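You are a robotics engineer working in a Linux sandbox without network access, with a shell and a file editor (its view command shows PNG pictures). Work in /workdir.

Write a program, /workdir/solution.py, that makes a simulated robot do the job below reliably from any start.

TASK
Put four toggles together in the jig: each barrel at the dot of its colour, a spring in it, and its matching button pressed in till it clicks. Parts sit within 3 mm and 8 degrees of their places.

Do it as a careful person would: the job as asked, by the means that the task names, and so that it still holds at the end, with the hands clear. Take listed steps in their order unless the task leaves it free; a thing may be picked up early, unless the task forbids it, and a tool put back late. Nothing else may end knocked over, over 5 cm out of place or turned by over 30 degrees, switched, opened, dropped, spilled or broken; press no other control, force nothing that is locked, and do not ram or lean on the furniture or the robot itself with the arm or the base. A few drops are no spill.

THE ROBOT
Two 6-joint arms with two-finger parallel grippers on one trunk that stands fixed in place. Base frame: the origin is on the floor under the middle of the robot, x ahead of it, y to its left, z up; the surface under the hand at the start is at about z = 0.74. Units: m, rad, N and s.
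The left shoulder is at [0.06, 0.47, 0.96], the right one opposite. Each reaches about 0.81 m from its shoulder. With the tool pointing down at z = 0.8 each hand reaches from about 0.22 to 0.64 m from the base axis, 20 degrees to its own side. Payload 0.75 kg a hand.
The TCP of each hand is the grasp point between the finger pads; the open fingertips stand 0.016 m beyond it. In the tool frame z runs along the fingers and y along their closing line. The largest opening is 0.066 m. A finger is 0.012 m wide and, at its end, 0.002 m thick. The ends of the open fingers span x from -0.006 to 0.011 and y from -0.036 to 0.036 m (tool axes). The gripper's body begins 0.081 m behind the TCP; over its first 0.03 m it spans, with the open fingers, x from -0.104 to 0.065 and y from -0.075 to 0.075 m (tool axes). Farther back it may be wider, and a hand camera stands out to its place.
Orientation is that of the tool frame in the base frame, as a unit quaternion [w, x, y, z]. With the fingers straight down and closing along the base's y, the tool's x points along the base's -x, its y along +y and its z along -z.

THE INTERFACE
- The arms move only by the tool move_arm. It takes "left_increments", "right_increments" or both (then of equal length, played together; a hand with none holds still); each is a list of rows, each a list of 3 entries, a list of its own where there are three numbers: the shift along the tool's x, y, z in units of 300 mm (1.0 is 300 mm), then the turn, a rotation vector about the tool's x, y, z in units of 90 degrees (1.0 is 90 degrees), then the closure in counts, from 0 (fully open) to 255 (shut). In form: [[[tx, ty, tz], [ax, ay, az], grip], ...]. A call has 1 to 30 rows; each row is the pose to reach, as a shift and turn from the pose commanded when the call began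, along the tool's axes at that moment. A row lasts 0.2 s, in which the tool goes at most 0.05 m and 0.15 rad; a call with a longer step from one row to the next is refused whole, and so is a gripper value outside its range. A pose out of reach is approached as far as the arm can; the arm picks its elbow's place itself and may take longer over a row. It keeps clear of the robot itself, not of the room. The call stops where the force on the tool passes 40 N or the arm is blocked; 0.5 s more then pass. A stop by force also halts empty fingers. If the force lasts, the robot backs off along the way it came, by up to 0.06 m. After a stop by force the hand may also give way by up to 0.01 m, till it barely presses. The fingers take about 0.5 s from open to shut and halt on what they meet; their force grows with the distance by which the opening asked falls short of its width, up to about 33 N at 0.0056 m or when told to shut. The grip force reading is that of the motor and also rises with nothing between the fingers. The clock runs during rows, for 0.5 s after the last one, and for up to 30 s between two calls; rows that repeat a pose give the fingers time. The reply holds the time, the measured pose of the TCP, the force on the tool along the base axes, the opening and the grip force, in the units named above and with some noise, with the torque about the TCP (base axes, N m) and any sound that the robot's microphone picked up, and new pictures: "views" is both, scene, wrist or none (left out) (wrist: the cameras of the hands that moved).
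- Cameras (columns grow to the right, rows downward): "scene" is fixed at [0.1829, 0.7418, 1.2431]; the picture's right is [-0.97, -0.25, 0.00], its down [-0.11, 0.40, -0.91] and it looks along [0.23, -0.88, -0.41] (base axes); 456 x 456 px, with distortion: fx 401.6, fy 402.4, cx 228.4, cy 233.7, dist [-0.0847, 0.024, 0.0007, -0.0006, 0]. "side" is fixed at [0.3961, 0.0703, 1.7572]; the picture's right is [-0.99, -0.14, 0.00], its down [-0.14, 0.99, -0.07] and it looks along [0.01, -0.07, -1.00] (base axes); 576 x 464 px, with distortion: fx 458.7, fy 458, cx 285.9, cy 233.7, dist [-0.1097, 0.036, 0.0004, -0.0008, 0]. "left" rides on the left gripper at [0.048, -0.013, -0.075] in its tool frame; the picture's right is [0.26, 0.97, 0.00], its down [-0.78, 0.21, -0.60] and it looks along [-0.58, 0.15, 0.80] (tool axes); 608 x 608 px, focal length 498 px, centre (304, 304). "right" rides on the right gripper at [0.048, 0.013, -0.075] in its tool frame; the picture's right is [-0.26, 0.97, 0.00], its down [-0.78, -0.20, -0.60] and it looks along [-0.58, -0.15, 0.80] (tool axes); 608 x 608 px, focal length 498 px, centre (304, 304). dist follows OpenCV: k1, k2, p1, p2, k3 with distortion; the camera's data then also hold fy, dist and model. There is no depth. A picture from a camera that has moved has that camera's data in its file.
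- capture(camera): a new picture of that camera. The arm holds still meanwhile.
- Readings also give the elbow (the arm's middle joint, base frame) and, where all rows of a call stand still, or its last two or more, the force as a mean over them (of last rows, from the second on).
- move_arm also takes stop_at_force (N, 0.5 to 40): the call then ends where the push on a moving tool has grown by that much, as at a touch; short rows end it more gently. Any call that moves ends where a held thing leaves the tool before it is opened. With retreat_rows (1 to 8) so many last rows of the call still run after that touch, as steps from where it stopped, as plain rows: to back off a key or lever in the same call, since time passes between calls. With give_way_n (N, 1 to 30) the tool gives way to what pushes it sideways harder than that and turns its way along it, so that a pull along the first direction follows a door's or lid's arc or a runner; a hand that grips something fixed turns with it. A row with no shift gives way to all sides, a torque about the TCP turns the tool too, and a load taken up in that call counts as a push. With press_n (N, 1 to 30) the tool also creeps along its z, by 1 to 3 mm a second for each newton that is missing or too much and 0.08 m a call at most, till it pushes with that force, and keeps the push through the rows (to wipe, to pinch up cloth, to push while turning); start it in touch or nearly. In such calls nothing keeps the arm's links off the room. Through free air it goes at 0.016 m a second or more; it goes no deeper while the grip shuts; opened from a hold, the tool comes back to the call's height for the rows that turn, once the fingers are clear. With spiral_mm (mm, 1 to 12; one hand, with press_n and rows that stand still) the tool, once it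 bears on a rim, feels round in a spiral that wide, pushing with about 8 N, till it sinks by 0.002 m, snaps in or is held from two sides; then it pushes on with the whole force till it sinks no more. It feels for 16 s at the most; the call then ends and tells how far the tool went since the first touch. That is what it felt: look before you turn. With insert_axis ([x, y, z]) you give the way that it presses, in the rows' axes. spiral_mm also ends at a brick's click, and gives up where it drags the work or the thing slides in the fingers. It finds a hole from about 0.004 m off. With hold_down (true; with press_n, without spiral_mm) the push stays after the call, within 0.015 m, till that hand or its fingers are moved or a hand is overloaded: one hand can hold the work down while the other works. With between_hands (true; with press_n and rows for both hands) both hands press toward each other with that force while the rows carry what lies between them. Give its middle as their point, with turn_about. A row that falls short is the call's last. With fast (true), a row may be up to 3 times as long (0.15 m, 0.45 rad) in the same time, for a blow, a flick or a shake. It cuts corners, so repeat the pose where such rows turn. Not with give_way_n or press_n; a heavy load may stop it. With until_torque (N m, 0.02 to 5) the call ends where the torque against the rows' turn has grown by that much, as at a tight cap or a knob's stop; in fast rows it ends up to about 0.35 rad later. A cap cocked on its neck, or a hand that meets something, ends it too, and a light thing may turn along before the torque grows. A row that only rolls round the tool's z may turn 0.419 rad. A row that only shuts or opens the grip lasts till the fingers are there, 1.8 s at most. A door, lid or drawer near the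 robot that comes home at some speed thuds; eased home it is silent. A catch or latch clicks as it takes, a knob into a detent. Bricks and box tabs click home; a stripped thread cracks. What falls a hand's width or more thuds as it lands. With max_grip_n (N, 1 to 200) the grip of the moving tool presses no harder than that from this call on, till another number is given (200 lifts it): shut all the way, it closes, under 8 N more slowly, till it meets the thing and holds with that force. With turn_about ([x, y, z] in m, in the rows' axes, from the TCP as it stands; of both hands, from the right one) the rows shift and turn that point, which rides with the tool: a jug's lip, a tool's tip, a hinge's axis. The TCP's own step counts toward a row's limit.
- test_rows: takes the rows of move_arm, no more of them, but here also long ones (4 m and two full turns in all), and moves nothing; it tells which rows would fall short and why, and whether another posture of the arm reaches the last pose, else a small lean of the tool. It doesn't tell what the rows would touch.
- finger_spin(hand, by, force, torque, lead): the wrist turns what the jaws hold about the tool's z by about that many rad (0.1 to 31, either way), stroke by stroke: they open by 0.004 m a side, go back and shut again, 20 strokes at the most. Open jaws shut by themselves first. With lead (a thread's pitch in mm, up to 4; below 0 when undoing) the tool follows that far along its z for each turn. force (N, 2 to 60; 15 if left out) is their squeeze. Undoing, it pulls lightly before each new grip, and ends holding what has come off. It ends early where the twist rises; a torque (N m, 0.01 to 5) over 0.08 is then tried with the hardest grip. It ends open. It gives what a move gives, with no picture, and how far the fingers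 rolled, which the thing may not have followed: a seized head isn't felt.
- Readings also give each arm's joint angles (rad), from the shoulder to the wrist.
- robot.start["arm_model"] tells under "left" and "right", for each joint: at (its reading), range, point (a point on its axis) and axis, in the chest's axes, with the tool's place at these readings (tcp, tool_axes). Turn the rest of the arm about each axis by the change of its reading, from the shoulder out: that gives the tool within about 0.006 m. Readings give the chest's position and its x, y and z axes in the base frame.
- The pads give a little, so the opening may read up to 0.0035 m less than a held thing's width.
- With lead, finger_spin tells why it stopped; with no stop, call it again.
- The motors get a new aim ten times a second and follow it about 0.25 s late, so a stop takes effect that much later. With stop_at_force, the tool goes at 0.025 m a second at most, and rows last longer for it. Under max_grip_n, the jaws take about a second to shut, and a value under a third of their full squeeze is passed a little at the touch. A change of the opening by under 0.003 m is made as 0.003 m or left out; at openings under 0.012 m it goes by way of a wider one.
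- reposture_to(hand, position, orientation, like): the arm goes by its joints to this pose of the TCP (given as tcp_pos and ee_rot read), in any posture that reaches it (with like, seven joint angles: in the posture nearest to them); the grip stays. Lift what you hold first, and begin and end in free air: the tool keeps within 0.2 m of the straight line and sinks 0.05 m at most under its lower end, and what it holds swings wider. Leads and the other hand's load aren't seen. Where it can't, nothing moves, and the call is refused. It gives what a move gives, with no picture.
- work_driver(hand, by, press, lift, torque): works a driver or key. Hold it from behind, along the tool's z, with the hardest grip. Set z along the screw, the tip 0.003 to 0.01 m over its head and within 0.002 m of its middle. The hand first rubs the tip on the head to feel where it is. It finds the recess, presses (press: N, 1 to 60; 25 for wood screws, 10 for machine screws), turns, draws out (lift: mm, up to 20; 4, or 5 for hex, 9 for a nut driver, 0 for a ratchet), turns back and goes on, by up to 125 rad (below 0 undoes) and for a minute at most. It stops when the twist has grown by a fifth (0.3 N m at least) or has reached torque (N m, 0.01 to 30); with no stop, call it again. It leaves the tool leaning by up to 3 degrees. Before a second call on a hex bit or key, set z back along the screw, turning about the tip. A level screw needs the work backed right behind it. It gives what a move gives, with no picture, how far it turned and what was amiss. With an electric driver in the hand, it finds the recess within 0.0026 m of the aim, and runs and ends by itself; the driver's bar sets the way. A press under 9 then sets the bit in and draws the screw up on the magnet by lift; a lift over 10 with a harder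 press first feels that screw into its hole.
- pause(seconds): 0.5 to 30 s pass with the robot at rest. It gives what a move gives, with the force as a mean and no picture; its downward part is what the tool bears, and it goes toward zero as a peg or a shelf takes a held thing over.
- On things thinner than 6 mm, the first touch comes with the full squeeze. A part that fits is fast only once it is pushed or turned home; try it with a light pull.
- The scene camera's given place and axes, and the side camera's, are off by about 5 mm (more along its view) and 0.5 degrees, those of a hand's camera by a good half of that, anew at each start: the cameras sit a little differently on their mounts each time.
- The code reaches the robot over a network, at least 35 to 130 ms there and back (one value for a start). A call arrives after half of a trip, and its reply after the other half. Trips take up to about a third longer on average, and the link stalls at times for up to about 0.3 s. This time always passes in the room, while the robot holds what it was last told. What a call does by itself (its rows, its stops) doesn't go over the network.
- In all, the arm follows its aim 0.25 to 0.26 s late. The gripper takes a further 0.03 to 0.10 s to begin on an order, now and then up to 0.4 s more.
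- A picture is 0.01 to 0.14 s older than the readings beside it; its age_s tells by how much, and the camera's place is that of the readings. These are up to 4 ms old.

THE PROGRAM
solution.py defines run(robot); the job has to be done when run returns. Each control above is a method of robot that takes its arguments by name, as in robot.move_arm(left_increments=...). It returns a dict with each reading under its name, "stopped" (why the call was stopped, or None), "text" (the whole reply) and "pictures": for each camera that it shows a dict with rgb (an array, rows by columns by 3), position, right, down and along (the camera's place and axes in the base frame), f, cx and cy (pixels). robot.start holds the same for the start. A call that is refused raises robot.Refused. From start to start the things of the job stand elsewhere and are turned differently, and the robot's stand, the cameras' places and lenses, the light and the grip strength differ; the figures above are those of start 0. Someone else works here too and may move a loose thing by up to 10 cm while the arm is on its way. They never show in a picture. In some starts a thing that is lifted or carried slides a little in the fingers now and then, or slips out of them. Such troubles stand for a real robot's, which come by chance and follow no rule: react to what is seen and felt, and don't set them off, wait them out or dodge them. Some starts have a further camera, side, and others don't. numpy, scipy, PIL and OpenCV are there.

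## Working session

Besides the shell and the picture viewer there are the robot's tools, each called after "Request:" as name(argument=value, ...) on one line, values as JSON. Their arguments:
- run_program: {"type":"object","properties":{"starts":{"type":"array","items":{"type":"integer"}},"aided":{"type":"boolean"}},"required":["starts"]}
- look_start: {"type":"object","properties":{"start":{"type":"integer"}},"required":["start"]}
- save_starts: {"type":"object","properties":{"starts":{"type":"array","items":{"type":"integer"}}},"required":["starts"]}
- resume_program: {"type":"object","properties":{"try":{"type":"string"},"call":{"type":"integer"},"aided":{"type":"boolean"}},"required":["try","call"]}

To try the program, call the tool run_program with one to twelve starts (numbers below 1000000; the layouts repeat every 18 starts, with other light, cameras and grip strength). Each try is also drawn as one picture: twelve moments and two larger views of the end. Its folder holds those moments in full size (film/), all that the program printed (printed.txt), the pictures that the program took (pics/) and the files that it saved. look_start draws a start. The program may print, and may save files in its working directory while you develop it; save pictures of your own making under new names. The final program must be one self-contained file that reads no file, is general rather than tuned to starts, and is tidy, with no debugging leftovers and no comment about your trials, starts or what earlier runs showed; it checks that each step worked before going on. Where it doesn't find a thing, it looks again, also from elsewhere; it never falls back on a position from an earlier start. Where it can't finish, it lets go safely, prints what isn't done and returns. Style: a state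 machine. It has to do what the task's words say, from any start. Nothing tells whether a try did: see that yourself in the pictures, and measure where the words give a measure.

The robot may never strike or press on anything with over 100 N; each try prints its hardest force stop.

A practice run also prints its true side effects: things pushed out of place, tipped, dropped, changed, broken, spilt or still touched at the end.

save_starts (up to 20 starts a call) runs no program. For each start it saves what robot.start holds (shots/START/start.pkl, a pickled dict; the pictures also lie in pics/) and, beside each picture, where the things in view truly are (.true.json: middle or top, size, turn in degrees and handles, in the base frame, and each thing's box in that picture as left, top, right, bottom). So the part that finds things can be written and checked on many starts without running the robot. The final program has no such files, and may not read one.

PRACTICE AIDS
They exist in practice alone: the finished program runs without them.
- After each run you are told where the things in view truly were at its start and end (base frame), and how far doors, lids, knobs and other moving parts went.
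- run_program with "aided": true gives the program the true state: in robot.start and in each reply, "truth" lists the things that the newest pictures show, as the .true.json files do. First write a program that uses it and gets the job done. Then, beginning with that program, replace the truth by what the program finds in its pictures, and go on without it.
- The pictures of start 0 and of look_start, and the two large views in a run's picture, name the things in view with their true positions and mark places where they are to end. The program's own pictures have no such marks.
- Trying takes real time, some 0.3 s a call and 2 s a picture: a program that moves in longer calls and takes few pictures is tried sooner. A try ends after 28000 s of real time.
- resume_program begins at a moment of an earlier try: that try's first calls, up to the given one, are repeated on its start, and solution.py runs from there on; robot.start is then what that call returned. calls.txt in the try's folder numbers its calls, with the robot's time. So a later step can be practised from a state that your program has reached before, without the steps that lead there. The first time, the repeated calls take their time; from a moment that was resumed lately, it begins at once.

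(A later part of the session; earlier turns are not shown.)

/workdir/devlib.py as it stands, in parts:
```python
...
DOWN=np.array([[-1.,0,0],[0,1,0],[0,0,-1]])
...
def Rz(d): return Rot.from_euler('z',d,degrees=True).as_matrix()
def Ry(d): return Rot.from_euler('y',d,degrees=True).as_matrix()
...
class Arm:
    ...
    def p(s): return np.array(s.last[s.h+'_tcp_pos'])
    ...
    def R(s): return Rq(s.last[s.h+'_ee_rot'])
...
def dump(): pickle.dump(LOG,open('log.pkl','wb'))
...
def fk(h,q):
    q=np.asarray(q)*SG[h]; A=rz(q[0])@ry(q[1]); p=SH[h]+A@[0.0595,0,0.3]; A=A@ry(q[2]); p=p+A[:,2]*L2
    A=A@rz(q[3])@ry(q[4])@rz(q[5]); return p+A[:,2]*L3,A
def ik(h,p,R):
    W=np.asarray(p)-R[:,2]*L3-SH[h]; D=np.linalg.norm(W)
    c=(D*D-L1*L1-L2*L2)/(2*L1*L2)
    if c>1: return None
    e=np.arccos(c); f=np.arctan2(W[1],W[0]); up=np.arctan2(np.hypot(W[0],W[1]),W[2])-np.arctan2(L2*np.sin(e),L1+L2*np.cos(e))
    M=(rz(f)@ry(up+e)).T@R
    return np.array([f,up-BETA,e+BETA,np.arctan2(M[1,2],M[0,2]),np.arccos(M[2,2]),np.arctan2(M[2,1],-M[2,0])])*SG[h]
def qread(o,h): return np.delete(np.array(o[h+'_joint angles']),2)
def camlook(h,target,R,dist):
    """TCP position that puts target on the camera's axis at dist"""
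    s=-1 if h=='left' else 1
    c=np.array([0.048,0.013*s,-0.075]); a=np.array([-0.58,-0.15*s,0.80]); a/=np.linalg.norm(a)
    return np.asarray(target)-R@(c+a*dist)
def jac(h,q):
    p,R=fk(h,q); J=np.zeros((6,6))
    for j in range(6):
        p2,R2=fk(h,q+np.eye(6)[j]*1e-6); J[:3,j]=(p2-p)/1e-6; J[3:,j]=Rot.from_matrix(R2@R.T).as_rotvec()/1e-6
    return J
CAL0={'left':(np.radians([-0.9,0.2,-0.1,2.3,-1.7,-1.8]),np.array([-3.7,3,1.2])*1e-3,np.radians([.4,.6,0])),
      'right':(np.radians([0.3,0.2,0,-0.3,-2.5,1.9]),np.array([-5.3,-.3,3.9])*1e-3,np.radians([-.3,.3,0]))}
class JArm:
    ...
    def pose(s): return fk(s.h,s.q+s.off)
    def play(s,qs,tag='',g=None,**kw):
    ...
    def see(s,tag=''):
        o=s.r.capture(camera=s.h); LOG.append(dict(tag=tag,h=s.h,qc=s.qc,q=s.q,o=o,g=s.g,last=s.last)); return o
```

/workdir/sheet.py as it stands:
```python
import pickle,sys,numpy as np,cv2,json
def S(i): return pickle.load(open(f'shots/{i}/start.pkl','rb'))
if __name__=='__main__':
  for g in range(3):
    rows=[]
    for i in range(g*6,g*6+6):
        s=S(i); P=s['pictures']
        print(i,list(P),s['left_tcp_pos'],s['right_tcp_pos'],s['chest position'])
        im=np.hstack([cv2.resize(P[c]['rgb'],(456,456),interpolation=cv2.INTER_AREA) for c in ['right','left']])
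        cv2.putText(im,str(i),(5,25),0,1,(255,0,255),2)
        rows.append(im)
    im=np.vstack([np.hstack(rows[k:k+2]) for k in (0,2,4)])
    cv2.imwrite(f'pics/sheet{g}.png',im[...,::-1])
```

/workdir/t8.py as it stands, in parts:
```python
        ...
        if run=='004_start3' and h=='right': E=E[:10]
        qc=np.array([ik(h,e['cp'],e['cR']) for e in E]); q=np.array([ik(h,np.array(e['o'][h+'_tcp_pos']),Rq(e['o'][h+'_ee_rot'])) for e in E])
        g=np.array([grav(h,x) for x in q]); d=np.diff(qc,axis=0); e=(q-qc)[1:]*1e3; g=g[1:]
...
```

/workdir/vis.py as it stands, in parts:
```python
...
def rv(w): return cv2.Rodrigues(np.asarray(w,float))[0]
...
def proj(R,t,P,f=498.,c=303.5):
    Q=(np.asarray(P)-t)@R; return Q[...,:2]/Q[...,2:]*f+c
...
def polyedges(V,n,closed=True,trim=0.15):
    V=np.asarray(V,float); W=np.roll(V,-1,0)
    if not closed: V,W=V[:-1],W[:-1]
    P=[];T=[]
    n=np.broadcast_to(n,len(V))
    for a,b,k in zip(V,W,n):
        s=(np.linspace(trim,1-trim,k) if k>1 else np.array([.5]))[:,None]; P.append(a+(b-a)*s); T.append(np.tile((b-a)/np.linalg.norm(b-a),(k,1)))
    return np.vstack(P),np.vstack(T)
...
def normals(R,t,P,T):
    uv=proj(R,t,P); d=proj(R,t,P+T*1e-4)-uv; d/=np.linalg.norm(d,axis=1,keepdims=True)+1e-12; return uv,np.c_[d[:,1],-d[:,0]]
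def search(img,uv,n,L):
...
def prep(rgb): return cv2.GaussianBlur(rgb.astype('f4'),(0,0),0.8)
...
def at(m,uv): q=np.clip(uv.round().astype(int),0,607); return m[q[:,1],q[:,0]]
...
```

```bash
cd /workdir; d=$(ls -d runs/* | tail -1); head -60 $d/printed.txt
```

```text
0.770 [0.4603 0.0996 0.7722] [-3.1, 2.6, 0.7] [-0.02, -0.02, -0.03] [-1.  0. -8.  3. 11.  3.]
0.766 [0.4597 0.1002 0.7685] [-2.9, 2.9, 1.3] [0.1, 0.09, 0.01] [-2. -2. -6.  5. 13.  1.]
0.762 [0.4599 0.0999 0.7646] [-2.7, 3.3, 1.5] [0.08, 0.06, 0.06] [ -1.   0. -10.   4.  17.   2.]
0.758 [0.4607 0.0994 0.7622] [-1.9, 2.2, 1.6] [0.11, 0.11, -0.07] [ -1.  -2. -11.   2.  16.   3.]
0.754 [0.4618 0.0981 0.7579] [0.2, 0.2, 2.0] [0.07, 0.06, -0.01] [ -1.  -2. -11.   5.   7.  -6.]
0.750 [0.4619 0.098  0.7556] [0.8, -0.1, 1.2] [0.07, 0.05, 0.0] [-1. -8. -5.  4.  3. -5.]
0.746 [0.4621 0.098  0.7534] [-2.7, 2.4, 8.6] [0.05, 0.13, -0.03] [ -1.  -9. -10.   4.  11.  -5.]
0.742 [0.4622 0.098  0.7534] [-7.7, 7.7, 14.1] [0.02, 0.13, -0.04] [ -2. -17.  -7.   5.  16.  -6.]
0.738 [0.4623 0.098  0.7533] [-11.1, 11.5, 18.8] [0.06, 0.2, -0.07] [ -2. -25.  -7.   5.  23.  -6.]
0.734 [0.4624 0.098  0.7533] [-13.7, 13.3, 24.8] [0.11, 0.3, -0.09] [ -2. -32.  -6.   5.  30.  -6.]
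0.770 [ 0.4704 -0.02    0.7724] [-3.7, 4.8, 2.1] [0.04, 0.06, 0.03] [-1. -2. -7. 11.  8. -9.]
0.766 [ 0.4702 -0.0199  0.7685] [-3.2, 4.6, 2.4] [0.05, 0.06, 0.09] [-1. -4. -2. 10.  5. -6.]
0.762 [ 0.47   -0.0194  0.7642] [-2.3, 4.8, 1.2] [0.07, 0.05, 0.06] [-1. -5.  1.  6.  4. -0.]
0.758 [ 0.4698 -0.0191  0.7591] [-3.7, 5.6, 2.1] [0.05, 0.04, 0.1] [-1. -4.  1.  7.  4. -3.]
0.754 [ 0.4706 -0.02    0.7558] [-2.0, 4.9, 2.1] [0.06, 0.05, 0.06] [-2.  0. -9. 11.  9. -9.]
0.750 [ 0.471  -0.0203  0.7545] [-5.2, 7.9, 5.4] [0.07, 0.04, 0.07] [-1. -6. -5.  7.  7. -8.]
0.746 [ 0.4715 -0.0211  0.7548] [-7.0, 10.1, 10.3] [0.12, 0.14, 0.07] [ -1. -12.  -6.   6.  12. -14.]
0.742 [ 0.4721 -0.0224  0.7544] [-9.3, 12.7, 13.0] [0.03, 0.12, -0.03] [  1. -16.  -9.   2.  15. -13.]
0.738 [ 0.4726 -0.0231  0.7544] [-12.1, 13.9, 17.6] [0.1, 0.19, -0.02] [  1. -22.  -8.   0.  18. -18.]
0.734 [ 0.4728 -0.0234  0.7544] [-11.2, 13.2, 19.7] [0.23, 0.21, 0.11] [  3. -28.  -7.  -2.  24. -20.]
0.730 [ 0.4733 -0.0242  0.7545] [-15.1, 17.8, 23.4] [0.15, 0.21, 0.03] [  3. -36.  -4.  -5.  25. -22.]
0.03 [ 1.6 -6.1  2.2  8.8 10.5 -6.4] [-2.   0.6  1.9]
0.03 [ 0.7 -1.7 -5.   8.1  8.8 -9.3] [-0.8 -0.2  1.8]
0.03 [  1.2   2.2 -12.    9.5  11.4 -11.6] [-0.6 -0.9  1.6]
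0.03 [ 2.2  1.7 -9.3  8.  11.2 -6.9] [-1.2 -0.9  1.1]
0.03 [ 1.7 -1.7 -4.6  6.8 11.7 -6.5] [-1.3  0.   1.6]
0.03 [ 0.8 -7.7 10.6  5.3  3.2 -0.5] [-2.   1.1  0.5]
0.01 [ 2.8 -1.1 -5.5  7.9  9.4 -9.5] [-1.7 -1.1  1.6]
0.01 [ 4.4 -1.8 -4.4  7.1 10.9 -5.9] [-2.5 -1.4  1.6]
0.01 [ 2.9 -2.8 -3.4  8.1  8.2 -6.8] [-1.9 -1.2  2. ]
0.01 [ 2.1 -0.9 -5.5  8.3  7.8 -7.6] [-1.4 -1.1  1.5]
0.01 [  3.    3.4 -12.    9.2   9.9  -8.7] [-1.4 -1.9  0.9]
0.01 [ 3.1 -4.2  4.1  4.1  6.3  0.3] [-2.4 -0.2  0.5]
0.004 [ 2.6 -1.8 -2.4  7.4  5.8 -7.3] [-1.8 -1.2  1.1]
0.004 [ 3.3 -4.   2.8  4.9  6.6 -2.6] [-2.4 -0.5  0.8]
0.004 [ 2.8 -2.5 -3.8  7.5  9.8 -7.3] [-1.8 -0.8  1.9]
0.004 [ 2.9  0.5 -6.6  7.4  9.8 -7. ] [-1.7 -1.1  1. ]
0.004 [ 3.9 -0.4 -4.   6.2 10.  -2.8] [-2.3 -1.1  0.7]
0.004 [ 2.9  2.  -7.6  8.   6.9 -8.2] [-1.6 -1.7  0.4]
60 0.0506
100 0.0406
130 0.0326
155 0.0256
180 0.0196
200 0.0146
215 0.0107
230 0.0068
```

```bash
cd /workdir; sed -i "s/q=np.array(\[ik(h,np.array(e\['o'\]\[h+'_tcp_pos'\]),Rq(e\['o'\]\[h+'_ee_rot'\])) for e in E\])/q=np.array([qread(e['o'],h) for e in E])/" t8.py; python3 t8.py | grep g1; cat > t10.py <<'E'
from vis import *
from devlib import *
L=pickle.load(open('runs/005_start0/log.pkl','rb'))
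for e in L:
    if e['tag'] in('rep',): print(((qread(e['o'],'left')-e['qc'])*1e3).round(0),end='')
print()
for e in L:
    if e['tag']=='press':
        q=qread(e['o'],'left'); F=np.r_[e['o']['left_ft_force'],e['o']['left_moment']]
        if F[2]>5: print(((q-e['qc'])*1e3).round(0),(jac('left',q).T@F).round(2))
ims=[p['rgb'] for e in L for c,p in e['o'].get('pictures',{}).items() if e['tag']=='other']
cv2.imwrite('pics/a.png',np.vstack([np.hstack([cv2.resize((255*(x[150:450,150:450]/255.)**0.55).astype('u1'),None,fx=1.5,fy=1.5,interpolation=cv2.INTER_CUBIC) for x in ims]),np.hstack([cv2.resize((255*(p['rgb']/255.)**0.7).astype('u1'),(450,450),interpolation=cv2.INTER_AREA) for e in [x for x in L if x['tag']=='open'][3:7] for c,p in e['o']['pictures'].items()])])[...,::-1])
E
python3 t10.py
```

```text
004_start0 left 0.2 2.1 (2.6) | 11.6 15.9 (3.2) | -6.5 5.6 (8.1) | 2.4 3.7 (5.1) | 6.5 1.9 (4.5) | -3.1 4.7 (6.1) g1 0.91 
004_start0 right -0.4 1.3 (2.4) | 12.6 14.7 (5.6) | -6.5 7.4 (10.9) | -2.5 3.8 (4.6) | 5.7 3.1 (6.6) | -0.2 5.0 (4.4) g1 0.87 
004_start3 left -1.6 1.4 (2.5) | 17.5 16.0 (4.4) | -6.0 2.8 (8.1) | -11.6 1.2 (5.8) | 6.7 0.8 (5.7) | 3.5 1.3 (4.6) g1 0.9 
004_start3 right 1.2 2.5 (1.9) | 9.1 16.7 (2.8) | 0.4 8.1 (4.6) | -5.5 3.5 (1.6) | 0.8 3.6 (3.8) | -1.8 3.0 (2.2) g1 0.91 
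004_start7 left 0.3 1.5 (2.1) | 9.1 15.5 (2.8) | -2.2 5.2 (5.1) | -0.6 1.6 (4.0) | 4.0 4.1 (3.2) | 1.7 2.9 (4.1) g1 0.98 
004_start7 right -0.9 1.5 (1.6) | 16.1 16.9 (2.8) | -5.2 7.2 (5.4) | -6.8 1.8 (2.6) | 4.5 3.6 (3.4) | 2.0 1.7 (3.8) g1 0.85 
[ 2. -6.  4.  9.  9. -7.][  1.  -0.  -6.   9.   9. -10.][  1.   3. -12.  11.  11. -12.][  2.   3. -12.   9.  11. -10.][  2.  -2.  -5.   9.  11. -10.][ 1. -6.  6.  7.  6. -5.][  2.  -0.  -6.   9.   9. -12.][ 4. -2. -3.  7.  9. -7.][  2.  -2.  -6.   9.  11. -10.][  2.   1. -10.   9.  11. -10.][  2.   5. -13.   9.  11. -10.][ 2. -2. -1.  9.  9. -5.][ 2.  1. -6.  9.  9. -9.][ 2. -4. -0.  7.  8. -7.][ 2. -2. -3.  7.  9. -7.][ 2.  1. -6.  7.  9. -7.][ 4. -0. -3.  7.  9. -5.][  2.   5. -10.   9.   9.  -9.]
[-1. -9. -8.  3.  9. -5.] [ 0.07 -3.79 -0.94  0.02  0.88 -0.04]
[ -1. -17.  -7.   3.  16.  -5.] [-0.18 -5.3   0.01 -0.05  2.34 -0.05]
[ -1. -24.  -6.   3.  22.  -5.] [-0.4  -6.71  0.55 -0.13  3.45 -0.08]
[ -1. -32.  -7.   3.  29.  -5.] [-0.14 -9.24  0.09 -0.05  4.2  -0.1 ]
[ -2.  -5.  -8.  10.  11. -12.] [-0.75 -1.42  0.92  0.01  1.72  0.  ]
[ -0. -10.  -8.   6.  12. -14.] [-0.75 -3.84  0.15 -0.26  2.19 -0.03]
[ -0. -14. -11.   3.  16. -16.] [-0.59 -4.96  0.08 -0.32  2.59 -0.04]
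[  1. -21. -11.   1.  19. -21.] [ 0.29 -7.32 -0.74 -0.48  2.89 -0.09]
[  1. -29.  -6.   0.  22. -23.] [ 0.   -8.72 -1.6  -0.8   2.93 -0.08]
[  3. -35.  -5.  -2.  25. -24.] [ 0.14 -9.94 -1.3  -0.77  3.75 -0.08]
```

View /workdir/pics/a.png

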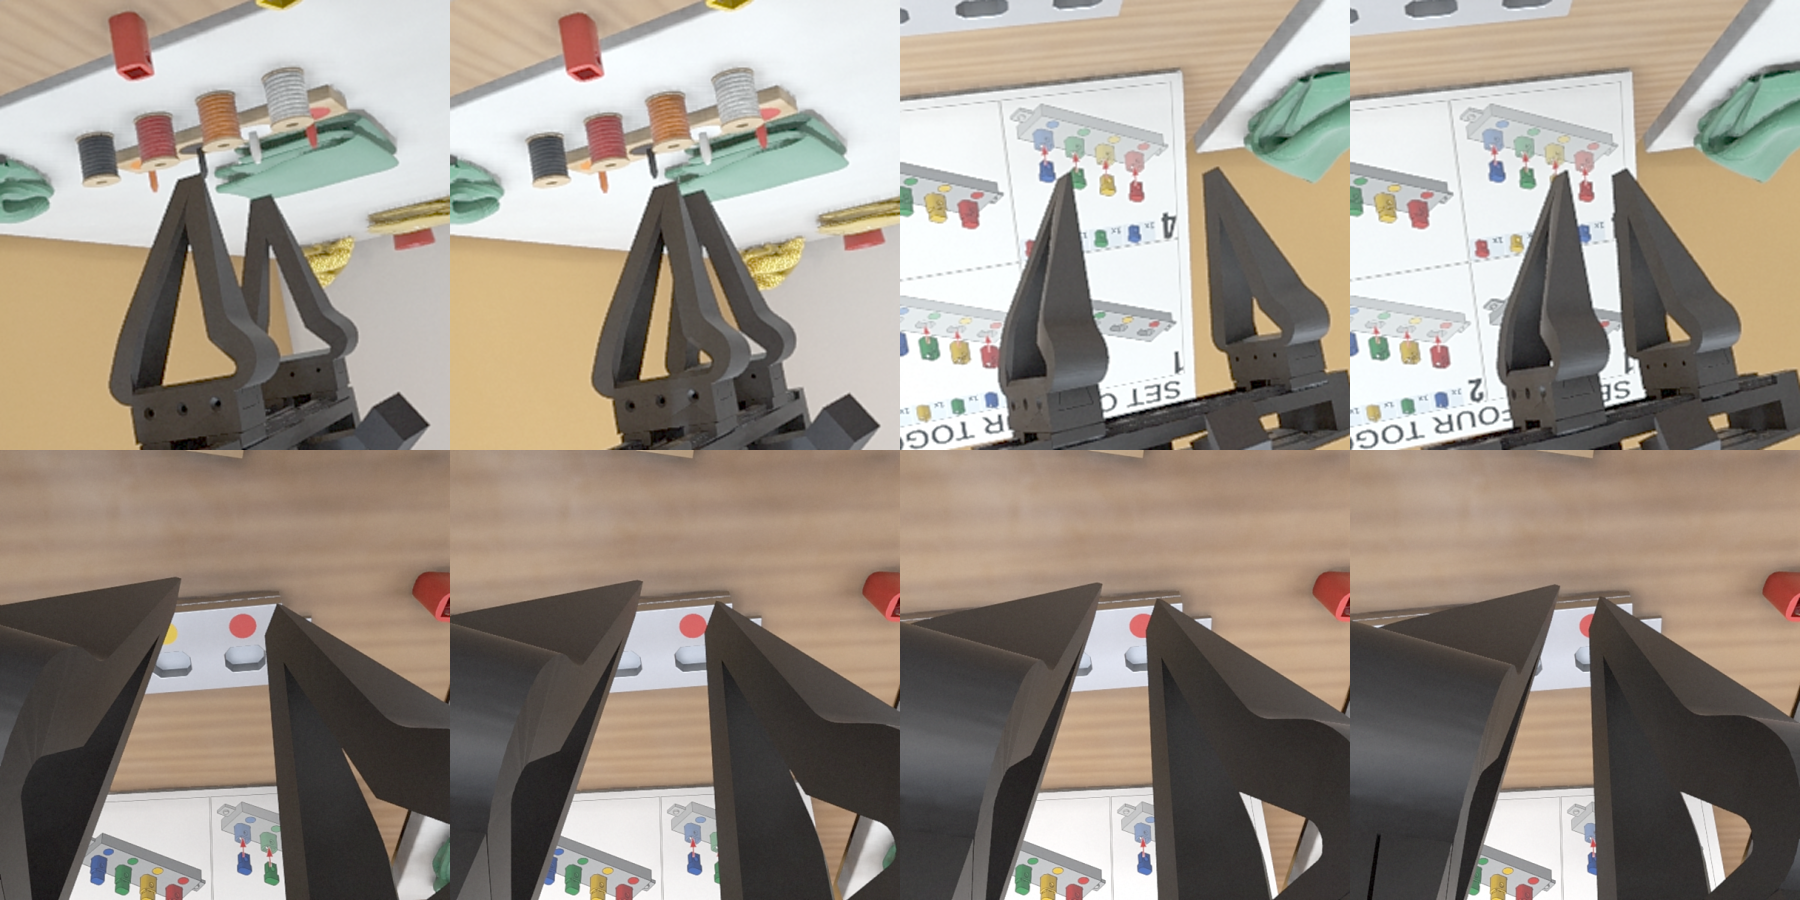

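```bash
cd /workdir; cat > t11.py <<'E'
from vis import *
L=pickle.load(open('runs/005_start0/log.pkl','rb'))
g=lambda x:(255*(x/255.)**0.55).astype('u1')
O=[p['rgb'] for e in L for c,p in e['o'].get('pictures',{}).items() if e['tag']=='other']
S=[p['rgb'] for e in L for c,p in e['o'].get('pictures',{}).items() if e['tag']=='open']
z=lambda x,a,b,n,k:cv2.resize(g(x[b:b+n,a:a+n]),None,fx=k,fy=k,interpolation=cv2.INTER_CUBIC)
cv2.imwrite('pics/a.png',np.hstack([z(O[0],255,255,90,5),z(O[2],235,250,90,5),z(S[0],90,130,150,3),z(S[0],390,200,150,3)])[...,::-1])
E
python3 t11.py
```

```text
(no output)
```

View /workdir/pics/a.png

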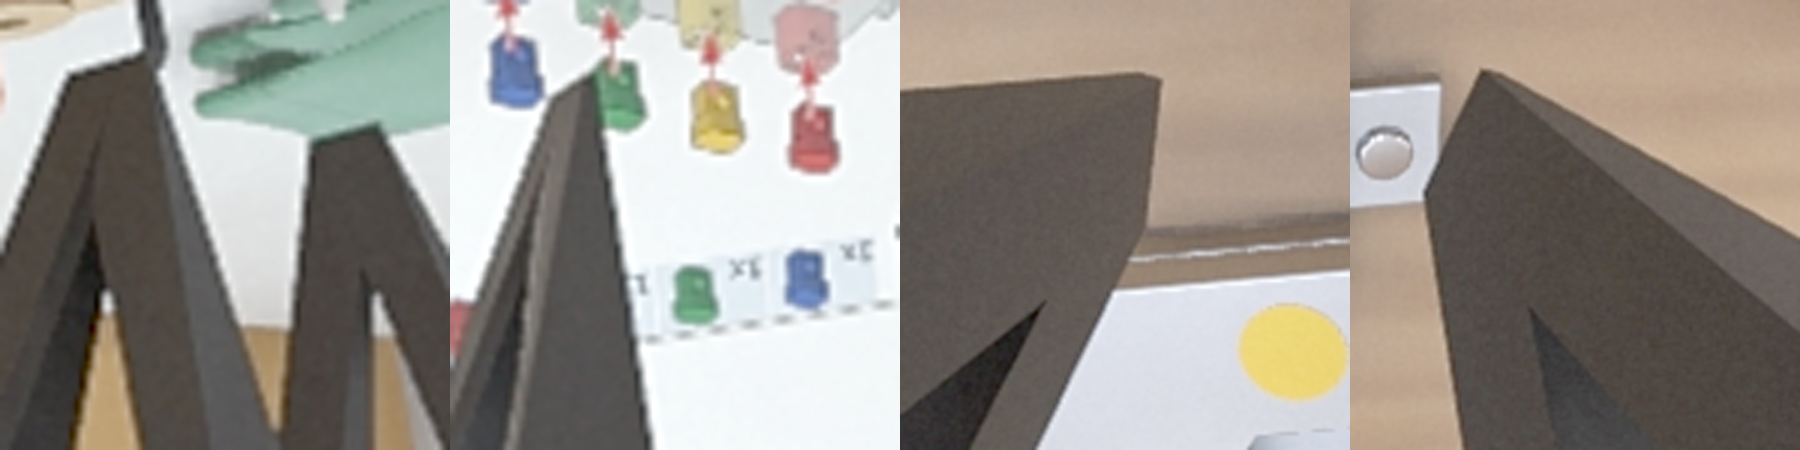

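```bash
cd /workdir; cat > fingfit.py <<'E'
from vis import *
from sheet import S
def mount0(h):
    s=-1 if h=='left' else 1
    a=np.array([-0.048,-0.013*s,0.0667]); a=np.array([-0.5772,-0.1528*s,0.8022]); a/=np.linalg.norm(a); r=np.cross(a,[0,0,1.]); r/=np.linalg.norm(r); r*=np.sign(r[1])
    return np.c_[r,np.cross(a,r),a],np.array([0.048,0.013*s,-0.075])
def fmodel(s,w):
    xa,xb,zt,sa,t,cx,cy,y0,ay,dz=s; P=[];T=[]
    for sg in (-1,1):
        y=w*500+y0
        for a,b,n in (([xa,y,zt+dz],[xa-sa*45,y+ay*45,zt+dz-45],24),([xa,y,zt+dz],[xb,y,zt],8),([xb,y+t,zt],[xb+cx*22,y+t+cy*22,zt-22],14)):
            p,tt=polyedges(np.array([a,b])*[1e-3,sg*1e-3,1e-3],n,closed=False,trim=0.12 if n==8 else 0.05);P.append(p);T.append(tt)
    return np.vstack(P),np.vstack(T)
def cam(h,x):
    M,c=mount0(h); return rv(x[3:])@M,c+x[:3]
def coarse(rgb,h,s,w):
    V=np.log(cv2.GaussianBlur(rgb,(0,0),2).max(2).astype('f4').clip(45,130)); P,T=fmodel(s,w); best=(-9,None)
    uv,n=normals(*cam(h,np.zeros(6)),P,T); sg=np.ones(len(P)); sg[:24]=1; 
    ctr=np.where(np.arange(len(P))<46,-1,1); sg=np.sign(n[:,0]*-ctr); sg[32:46]=-np.sign(n[32:46,1]); sg[78:]=-np.sign(n[78:,1])
    for d in np.mgrid[-9:9.1:1,-9:9.1:1,-9:9.1:1.5].reshape(3,-1).T*1e-3:
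        x=np.r_[mount0(h)[0]@d,0,0,0]; u=proj(*cam(h,x),P); sc=(at(V,u+5*n*sg[:,None])-at(V,u-5*n*sg[:,None])).mean()
        if sc>best[0]: best=(sc,x)
    return best[1]
if __name__=='__main__':
    G=[]
    for i in range(18):
        st=S(i)
        for h in ('left','right'): G.append((h,[(st['pictures'][h]['rgb'],st[h+'_gripper_width'])]))
    L=pickle.load(open('runs/005_start0/log.pkl','rb'))
    G[0][1].extend([(e['o']['pictures']['left']['rgb'],e['o']['left_gripper_width']) for e in L if e['tag']=='open'][:4])
    s=np.array([-4,6,16,0.15,1.3,0.35,0.3,0,0,0.]); X=np.array([coarse(v[0][0],h,s,v[0][1]) for h,v in G])
    imgs=[[np.log(prep(r).clip(30,255))*80 for r,w in v] for h,v in G]
    for Ls in (14,10,8,5,3,3):
        M=[]
        for k,(h,v) in enumerate(G):
            for (r,w),img in zip(v,imgs[k]):
                P,T=fmodel(s,w); uv,n=normals(*cam(h,X[k]),P,T); d,g=search(img,uv,n,Ls); ok=g>15; M.append((k,h,w,ok,(uv+n*d[:,None])[ok],n[ok]))
        def res(z):
            s=z[:10];X=z[10:].reshape(-1,6)*1e-3; cache={}
            return np.concatenate([((proj(*cam(h,X[k]),cache.setdefault(w,fmodel(s,w)[0] if w not in cache else 0)[ok])-q)*n).sum(1)/0.5 for k,h,w,ok,q,n in M]+[(X/[.0025,.0025,.0025,.004,.004,.004]).ravel()])
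        r=least_squares(res,np.r_[s,X.ravel()*1e3],loss='soft_l1',f_scale=2,max_nfev=5); s=r.x[:10]; X=r.x[10:].reshape(-1,6)*1e-3
        print(s.round(3),np.median(np.abs(r.fun))*.5)
    print((X[[0,1,6,7,14,15]]*[1e3,1e3,1e3,57,57,57]).round(2)); print((X*[1e3,1e3,1e3,57,57,57]).std(0),mount0('left'))
E
time python3 fingfit.py
```

```text
[-3.452  7.303 16.479  0.255  1.53   0.143  0.503 -0.279  0.054 -0.085] 1.7832546020546007
[-2.579  7.285 16.282  0.355  1.642  0.102  0.654 -0.541  0.098 -0.214] 0.6343260718060892
[-2.579  7.285 16.282  0.355  1.642  0.102  0.654 -0.541  0.098 -0.214] 0.6524960994695497
[-2.579  7.285 16.282  0.355  1.642  0.102  0.654 -0.541  0.098 -0.214] 0.6505539715266646
[-2.579  7.285 16.282  0.355  1.642  0.102  0.654 -0.541  0.098 -0.214] 0.6425984948849778
[-2.579  7.285 16.282  0.355  1.642  0.102  0.654 -0.541  0.098 -0.214] 0.6425984948849778
[[-3.97  2.03  3.92  0.01  0.01 -0.01]
 [-6.29 -0.44  5.26 -0.    0.   -0.  ]
 [-2.08 -0.75  0.11  0.   -0.    0.  ]
 [ 1.37  0.42 -0.44 -0.   -0.    0.  ]
 [-1.67 -2.32  2.61  0.   -0.    0.  ]
 [-1.63 -2.24 -1.24 -0.    0.   -0.  ]]
[2.1751 1.6407 2.6193 0.0029 0.0019 0.0028] (array([[ 0.2559, -0.7755, -0.5772],
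       [ 0.9667,  0.2053,  0.1528],
       [-0.    , -0.5971,  0.8022]]), array([ 0.048, -0.013, -0.075]))
real	0m51.406s
user	0m53.542s
sys	0m0.564s
```

```bash
cd /workdir; cat >> vis.py <<'E'
def gn(f,x,scale=None,iters=4,eps=1e-6,nprior=0):
    x=np.array(x,float)
    for _ in range(iters):
        r=f(x); J=np.array([(f(x+e)-r)/eps for e in np.eye(len(x))*eps]).T
        w=np.ones(len(r)) if scale is None else 1/(1+(r/scale)**2)
        if nprior: w[-nprior:]=1
        H=J.T@(J*w[:,None]); x=x-np.linalg.solve(H+1e-9*np.eye(len(x)),J.T@(w*r))
    return x,f(x),H
E
sed -i 's/        r=least_squares(res.*/        z,fun,H=gn(res,np.r_[s,X.ravel()*1e3],scale=Ls,iters=3,eps=1e-4,nprior=X.size); s=z[:10]; X=z[10:].reshape(-1,6)*1e-3/; s/np.abs(r.fun)/np.abs(fun)/; s/s=np.array(\[-4,6,16.*\]); X=/s=np.array([-2.6,7.3,16.3,0.35,1.6,0.1,0.65,0,0.09,0.]); X=/' fingfit.py; time python3 fingfit.py
```

```text
[-1.686  7.495 15.513  0.359  3.787  0.24   0.348  0.012  0.1    0.034] 0.1459491898893992
[-1.649  7.748 15.451  0.36   3.277  0.217  0.388 -0.002  0.1    0.085] 0.133328841369891
[-1.652  7.806 15.453  0.36   3.114  0.213  0.399  0.001  0.1    0.089] 0.1271986723990126
[-1.656  7.858 15.459  0.36   2.945  0.21   0.409  0.005  0.1    0.075] 0.12013268304186969
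[-1.667  7.876 15.46   0.36   2.879  0.209  0.411  0.011  0.1    0.071] 0.11690125538281276
[-1.668  7.882 15.46   0.36   2.861  0.21   0.41   0.013  0.1    0.074] 0.11673399550663384
[[-2.64  1.27  1.61 -0.02  0.32 -0.46]
 [-4.62 -0.23  3.75  0.08 -0.11 -0.07]
 [-0.1  -1.44 -2.61 -0.29 -0.08 -0.  ]
 [ 2.88  0.8  -2.21 -0.11  0.08  0.24]
 [ 0.14 -2.6   0.06 -0.09  0.03  0.1 ]
 [-0.03 -1.88 -2.44  0.1  -0.1   0.02]]
[2.1924 1.512  2.6669 0.147  0.1831 0.1667] (array([[ 0.2559, -0.7755, -0.5772],
       [ 0.9667,  0.2053,  0.1528],
       [-0.    , -0.5971,  0.8022]]), array([ 0.048, -0.013, -0.075]))
real	1m5.414s
user	1m7.065s
sys	0m0.392s
```

```bash
cd /workdir
cat >> devlib.py <<'E'
TIP=np.array([0.003,0,0.0145])
def tcp(pt,R): return np.asarray(pt)-R@TIP
class CArm(JArm):
    @property
    def q(s):
        q=qread(s.last,s.h); p,R=fk(s.h,q); J=jac(s.h,q)[:3]
        return q+J.T@np.linalg.solve(J@J.T+np.eye(3)*0.01,np.array(s.last[s.h+'_tcp_pos'])-p)
    @property
    def tip(s): p,R=s.pose; return p+R@TIP
    def line(s,p,R,step=0.02,hold=1,**kw):
        p0,R0=fk(s.h,s.qc); w=Rot.from_matrix(R0.T@R).as_rotvec(); n=int(max(1,np.ceil(np.linalg.norm(p-p0)/step),np.ceil(np.linalg.norm(w)/0.12)))
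        qs=[ik(s.h,p0+(p-p0)*min(1,k/n),R0@Rot.from_rotvec(w*min(1,k/n)).as_matrix()) for k in range(1,n+1+hold)]
        while len(qs)>30: s.play(qs[:25]); qs=qs[25:]
        return s.play(qs,**kw)
    def cmd(s,pt,R): return fk(s.h,ik(s.h,tcp(pt,R),R)-s.off)
    def mv(s,pt,R,up=0,**kw):
        p,Rc=s.cmd(pt,R); return s.line(p+[0,0,up],Rc,**kw)
    def down(s,pt,R,tol=0.0005,tries=6,h=0.012,**kw):
        s.corr=np.array([0,0,-0.002])
        for k in range(tries):
            s.mv(pt+s.corr,R,up=h+0.008); s.mv(pt+s.corr,R,step=0.005,hold=2)
            e=s.tip-pt; print('  down',(e*1e3).round(1),end='')
            if np.hypot(*e[:2])<tol and abs(e[2])<0.0015: break
            s.corr-=e*0.7
        print()
    def sink(s,pt,R,dz,**kw):
        for z in dz:
            o=s.mv(pt+s.corr-[0,0,z],R,step=0.002,hold=2,**kw); print('   sink',z,((s.tip-pt)*1e3).round(1),o[s.h+'_ft_force'],o[s.h+'_gripper_width'])
    def grip(s,g,n=4,**kw):
        o=s.play([s.qc]*n,g=g,**kw); print('grip',g,o[s.h+'_gripper_width'],o[s.h+'_gripper_force']); return o
def show(o,name):
    print([(t['name'],t['centre'],t['yaw'],t['tilt']) for t in o['truth'] if name in t['name']])
E
cat devlib.py > solution.py; cat >> solution.py <<'E'
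def run(robot):
    L=CArm(robot,'left',CAL0['left'][0]); R=CArm(robot,'right',CAL0['right'][0])
    A=np.array
    R.mv([0.35,-0.3,0.95],DOWN)
    T=Ry(-42)@DOWN; G=Rz(20)@T; b=A([0.399,0.172,0.763]); pk=A([0.5452,0.0158,0.7548])
    L.mv(b+[0,0,0.08],G,g=80); L.down(b+[0,0,0.03],G,tries=2); L.see('b_pre'); L.sink(b+[0,0,0.03],G,[0.03]); L.see('b_at')
    L.grip(255,views='wrist',tag='b_grip'); L.mv(b+[0,0,0.07],G); show(L.see('b_held'),'yellow toggle barrel')
    L.mv(pk+[0,0,0.07],T)
    Rr=Rz(25)@Ry(-20)@DOWN; R.mv(camlook('right',pk+[0,0,.02],Rr,0.2)+Rr@TIP,Rr)
    hv=pk+[0,0,0.023+0.004]
    L.down(hv,T); show(L.see('b_hover'),'yellow toggle barrel'); R.see('b_other')
    L.sink(hv,T,[0.004,0.008,0.012,0.016,0.02]); show(L.see('b_in'),'yellow toggle barrel')
    L.grip(110,views='wrist',tag='b_open'); L.mv(pk+[0,0,0.08],T); show(L.see('b_done'),'yellow toggle barrel')
    # spring
    T=Rz(-44)@Ry(-30)@DOWN; s=A([0.394,0.058,0.7585]); G=Rz(-12)@Ry(-30)@DOWN
    L.mv(s+[0,0,0.07],G,g=160); L.down(s+[0,0,0.015],G,tries=3); L.see('s_pre'); L.sink(s+[0,0,0.015],G,[0.015]); L.see('s_at')
    L.grip(255,views='wrist',tag='s_grip',max_grip_n=6,n=8); L.mv(s+[0,0,0.07],G); show(L.see('s_held'),'spring')
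    T=Ry(-40)@DOWN
    T=Rz(-44)@Ry(-30)@DOWN
    L.mv(pk+[0,0,0.08],T); L.down(pk+[0,0,0.045],T); show(L.see('s_hover'),'spring'); R.see('s_other')
    dump()
E
```

```text
(no output)
```

Request:
run_program(starts=[0], aided=true)

```text
start 0: the program ran to its end; ended at 85 s after 65 calls; force stops 0; side effects: none; picture: runs/006_start0/film.png
truly, at the start (base frame, m): red toggle barrel middle [0.504, 0.196, 0.757], turned -98.0 degrees; toggle spring middle [0.394, 0.058, 0.753], turned -102.0 degrees; yellow toggle barrel middle [0.399, 0.172, 0.757], turned -70.0 degrees; toggle spring middle [0.387, 0.023, 0.753], turned -102.0 degrees; green toggle barrel middle [0.318, 0.016, 0.757], turned -69.0 degrees; toggle spring middle [0.379, -0.012, 0.753], turned -102.0 degrees; blue toggle barrel middle [0.308, -0.032, 0.757], turned 36.0 degrees; toggle spring middle [0.371, -0.047, 0.753], turned -102.0 degrees; red toggle button middle [0.394, -0.189, 0.759], turned -116.0 degrees; yellow toggle button middle [0.458, -0.167, 0.759], turned -116.0 degrees; green toggle button middle [0.415, -0.146, 0.759], turned -116.0 degrees; blue toggle button middle [0.437, -0.21, 0.759], turned -116.0 degrees; spring holder middle [0.383, 0.005, 0.744], turned -102.0 degrees; button holder middle [0.426, -0.178, 0.745], turned -116.0 degrees; strap buckle middle [0.36, -0.282, 0.746], turned -82.0 degrees; oval cord lock middle [0.5, -0.282, 0.746], turned -160.0 degrees
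truly, at the end (base frame, m): red toggle barrel middle [0.504, 0.196, 0.757], turned -98.0 degrees; toggle spring middle [0.395, 0.058, 0.753], turned -102.0 degrees; yellow toggle barrel middle [0.531, 0.02, 0.768], turned -109.0 degrees; toggle spring middle [0.387, 0.023, 0.753], turned -103.0 degrees; green toggle barrel middle [0.318, 0.016, 0.757], turned -69.0 degrees; toggle spring middle [0.379, -0.012, 0.753], turned -103.0 degrees; blue toggle barrel middle [0.308, -0.032, 0.757], turned 36.0 degrees; toggle spring middle [0.371, -0.048, 0.753], turned -103.0 degrees; red toggle button middle [0.394, -0.189, 0.759], turned -116.0 degrees; yellow toggle button middle [0.458, -0.167, 0.759], turned -116.0 degrees; green toggle button middle [0.415, -0.146, 0.759], turned -116.0 degrees; blue toggle button middle [0.437, -0.21, 0.759], turned -116.0 degrees; button holder middle [0.426, -0.178, 0.745], turned -116.0 degrees; spring holder middle [0.383, 0.005, 0.744], turned -103.0 degrees; strap buckle middle [0.36, -0.282, 0.746], turned -82.0 degrees; oval cord lock middle [0.5, -0.282, 0.746], turned -160.0 degrees
uld meet the other arm; short by 0.005 m and 0.0 rad)'] None
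 30.6 ['left hand out of reach, approached as far as the arm can: row 1 (row 1: the arm would meet the other arm; short by 0.004 m and 0.0 rad)'] None
  down [-1.4  0.1 35.3] 31.3 ['left hand out of reach, approached as far as the arm can: row 1 (row 1: the arm would meet the other arm; short by 0.005 m and 0.0 rad)'] None
 32.1 ['left hand out of reach, approached as far as the arm can: row 1 (row 1: the arm would meet the other arm; short by 0.004 m and 0.0 rad)'] None
  down [-1.2 -0.  35.4] 33.0 ['left hand out of reach, approached as far as the arm can: row 1 (row 1: the arm would meet the other arm; short by 0.005 m and 0.0 rad)'] None
 33.7 ['left hand out of reach, approached as far as the arm can: row 1 (row 1: the arm would meet the other arm; short by 0.006 m and 0.0 rad)'] None
  down [-1.  -0.1 35.4]
[('yellow toggle barrel', [0.543, 0.016, 0.812], -90.0, 2)]
 34.9 ['left hand out of reach, approached as far as the arm can: row 2 (row 2: the arm would meet the other arm; short by 0.004 m and 0.0 rad)'] None
   sink 0.004 [-0.9 -0.2 35.4] [-3.5, 4.9, 1.6] 0.0247
   sink 0.008 [-1.   0.1 31.9] [-3.7, 4.9, 1.3] 0.0247
   sink 0.012 [ 0.1 -1.1 32.1] [0.7, -1.1, 0.7] 0.0247
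   sink 0.016 [ 0.2 -1.2 28.5] [0.3, -0.9, 1.4] 0.0247
   sink 0.02 [-0.3 -0.9 21.7] [-3.4, 4.3, 1.9] 0.0247
[('yellow toggle barrel', [0.544, 0.016, 0.798], -90.0, 1)]
grip 110 0.0377 0.0
 44.4 ['left hand out of reach, approached as far as the arm can: row 1 (row 1: the arm would meet the other arm; short by 0.013 m and 0.017 rad)'] None
[('yellow toggle barrel', [0.532, 0.018, 0.769], -110.0, 67)]
  down [  3.5  -2.1 -23.2]  down [  0.2  -0.9 -10.3]  down [-0.  -1.  -2.6]
   sink 0.015 [ -0.3  -0.3 -15.1] [-0.1, -0.3, 1.3] 0.0247
grip 255 0.0 25.9
[('toggle spring', [0.395, 0.058, 0.753], -102.0, 0), ('toggle spring', [0.387, 0.023, 0.753], -103.0, 0), ('toggle spring', [0.379, -0.012, 0.753], -103.0, 0), ('toggle spring', [0.371, -0.048, 0.753], -103.0, 0), ('spring holder', [0.383, 0.005, 0.744], -103.0, 0)]
  down [  2.   -3.7 -21.9]  down [ -1.1  -1.  -10.5]  down [-0.8 -0.4 -2.5]  down [ 0.5  1.1 -1.8]  down [-0.   1.2 -1.9]  down [ 1.   0.5 -0. ]
[('toggle spring', [0.395, 0.058, 0.753], -102.0, 0), ('toggle spring', [0.387, 0.023, 0.753], -103.0, 0), ('toggle spring', [0.379, -0.012, 0.753], -103.0, 0), ('toggle spring', [0.371, -0.048, 0.753], -103.0, 0), ('spring holder', [0.383, 0.005, 0.744], -103.0, 0)]
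```

```bash
cd /workdir; cat > mont.py <<'E'
import sys,pickle,cv2,numpy as np,glob
run=sys.argv[1] if sys.argv[1]!='-' else sorted(glob.glob('runs/*'))[-1][5:]
L=pickle.load(open(f'runs/{run}/log.pkl','rb')); tags=sys.argv[3:]; sz=int(sys.argv[2]); ims=[]
for e in L:
    for c,p in (e['o'].get('pictures') or {}).items():
        if not tags or any(e['tag'].startswith(t) for t in tags):
            im=cv2.resize(p['rgb'],(sz,sz),interpolation=cv2.INTER_AREA); cv2.putText(im,e['tag'],(5,sz-10),0,.7,(255,0,255),2); ims.append(im)
n=1830//sz
while len(ims)%n and len(ims)>n: ims.append(ims[0]*0)
cv2.imwrite('pics/a.png',np.vstack([np.hstack(ims[k:k+n]) for k in range(0,len(ims),n)])[...,::-1])
E
python3 mont.py - 456 b_pre b_grip b_h b_other b_in b_done s_; head -14 $(ls -d runs/* | tail -1)/printed.txt
```

```text
  down [ 3.  -2.   3.5]  down [ 0.4 -0.2  1.3]
   sink 0.03 [ -0.1   1.4 -29.7] [-0.9, 1.4, 3.0] 0.045
grip 255 0.0247 32.9
[('yellow toggle barrel', [0.396, 0.176, 0.82], -70.0, 2)]
 24.4 ['right hand out of reach, approached as far as the arm can: row 13 (row 13: the arm would meet the other arm; short by 0.01 m and 0.017 rad)'] None
 25.1 ['left hand out of reach, approached as far as the arm can: row 1 (row 1: the arm would meet the other arm; short by 0.006 m and 0.0 rad)'] None
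 25.9 ['left hand out of reach, approached as far as the arm can: row 1 (row 1: the arm would meet the other arm; short by 0.003 m and 0.0 rad)'] None
  down [-1.8  0.2 37. ] 26.7 ['left hand out of reach, approached as far as the arm can: row 1 (row 1: the arm would meet the other arm; short by 0.006 m and 0.0 rad)'] None
 27.5 ['left hand out of reach, approached as far as the arm can: row 1 (row 1: the arm would meet the other arm; short by 0.004 m and 0.0 rad)'] None
  down [-1.7  0.1 37. ] 28.2 ['left hand out of reach, approached as far as the arm can: row 1 (row 1: the arm would meet the other arm; short by 0.006 m and 0.0 rad)'] None
 29.0 ['left hand out of reach, approached as far as the arm can: row 1 (row 1: the arm would meet the other arm; short by 0.004 m and 0.0 rad)'] None
  down [-1.5  0.1 37. ] 29.8 ['left hand out of reach, approached as far as the arm can: row 1 (row 1: the arm would meet the other arm; short by 0.005 m and 0.0 rad)'] None
 30.6 ['left hand out of reach, approached as far as the arm can: row 1 (row 1: the arm would meet the other arm; short by 0.004 m and 0.0 rad)'] None
  down [-1.4  0.1 35.3] 31.3 ['left hand out of reach, approached as far as the arm can: row 1 (row 1: the arm would meet the other arm; short by 0.005 m and 0.0 rad)'] None
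```

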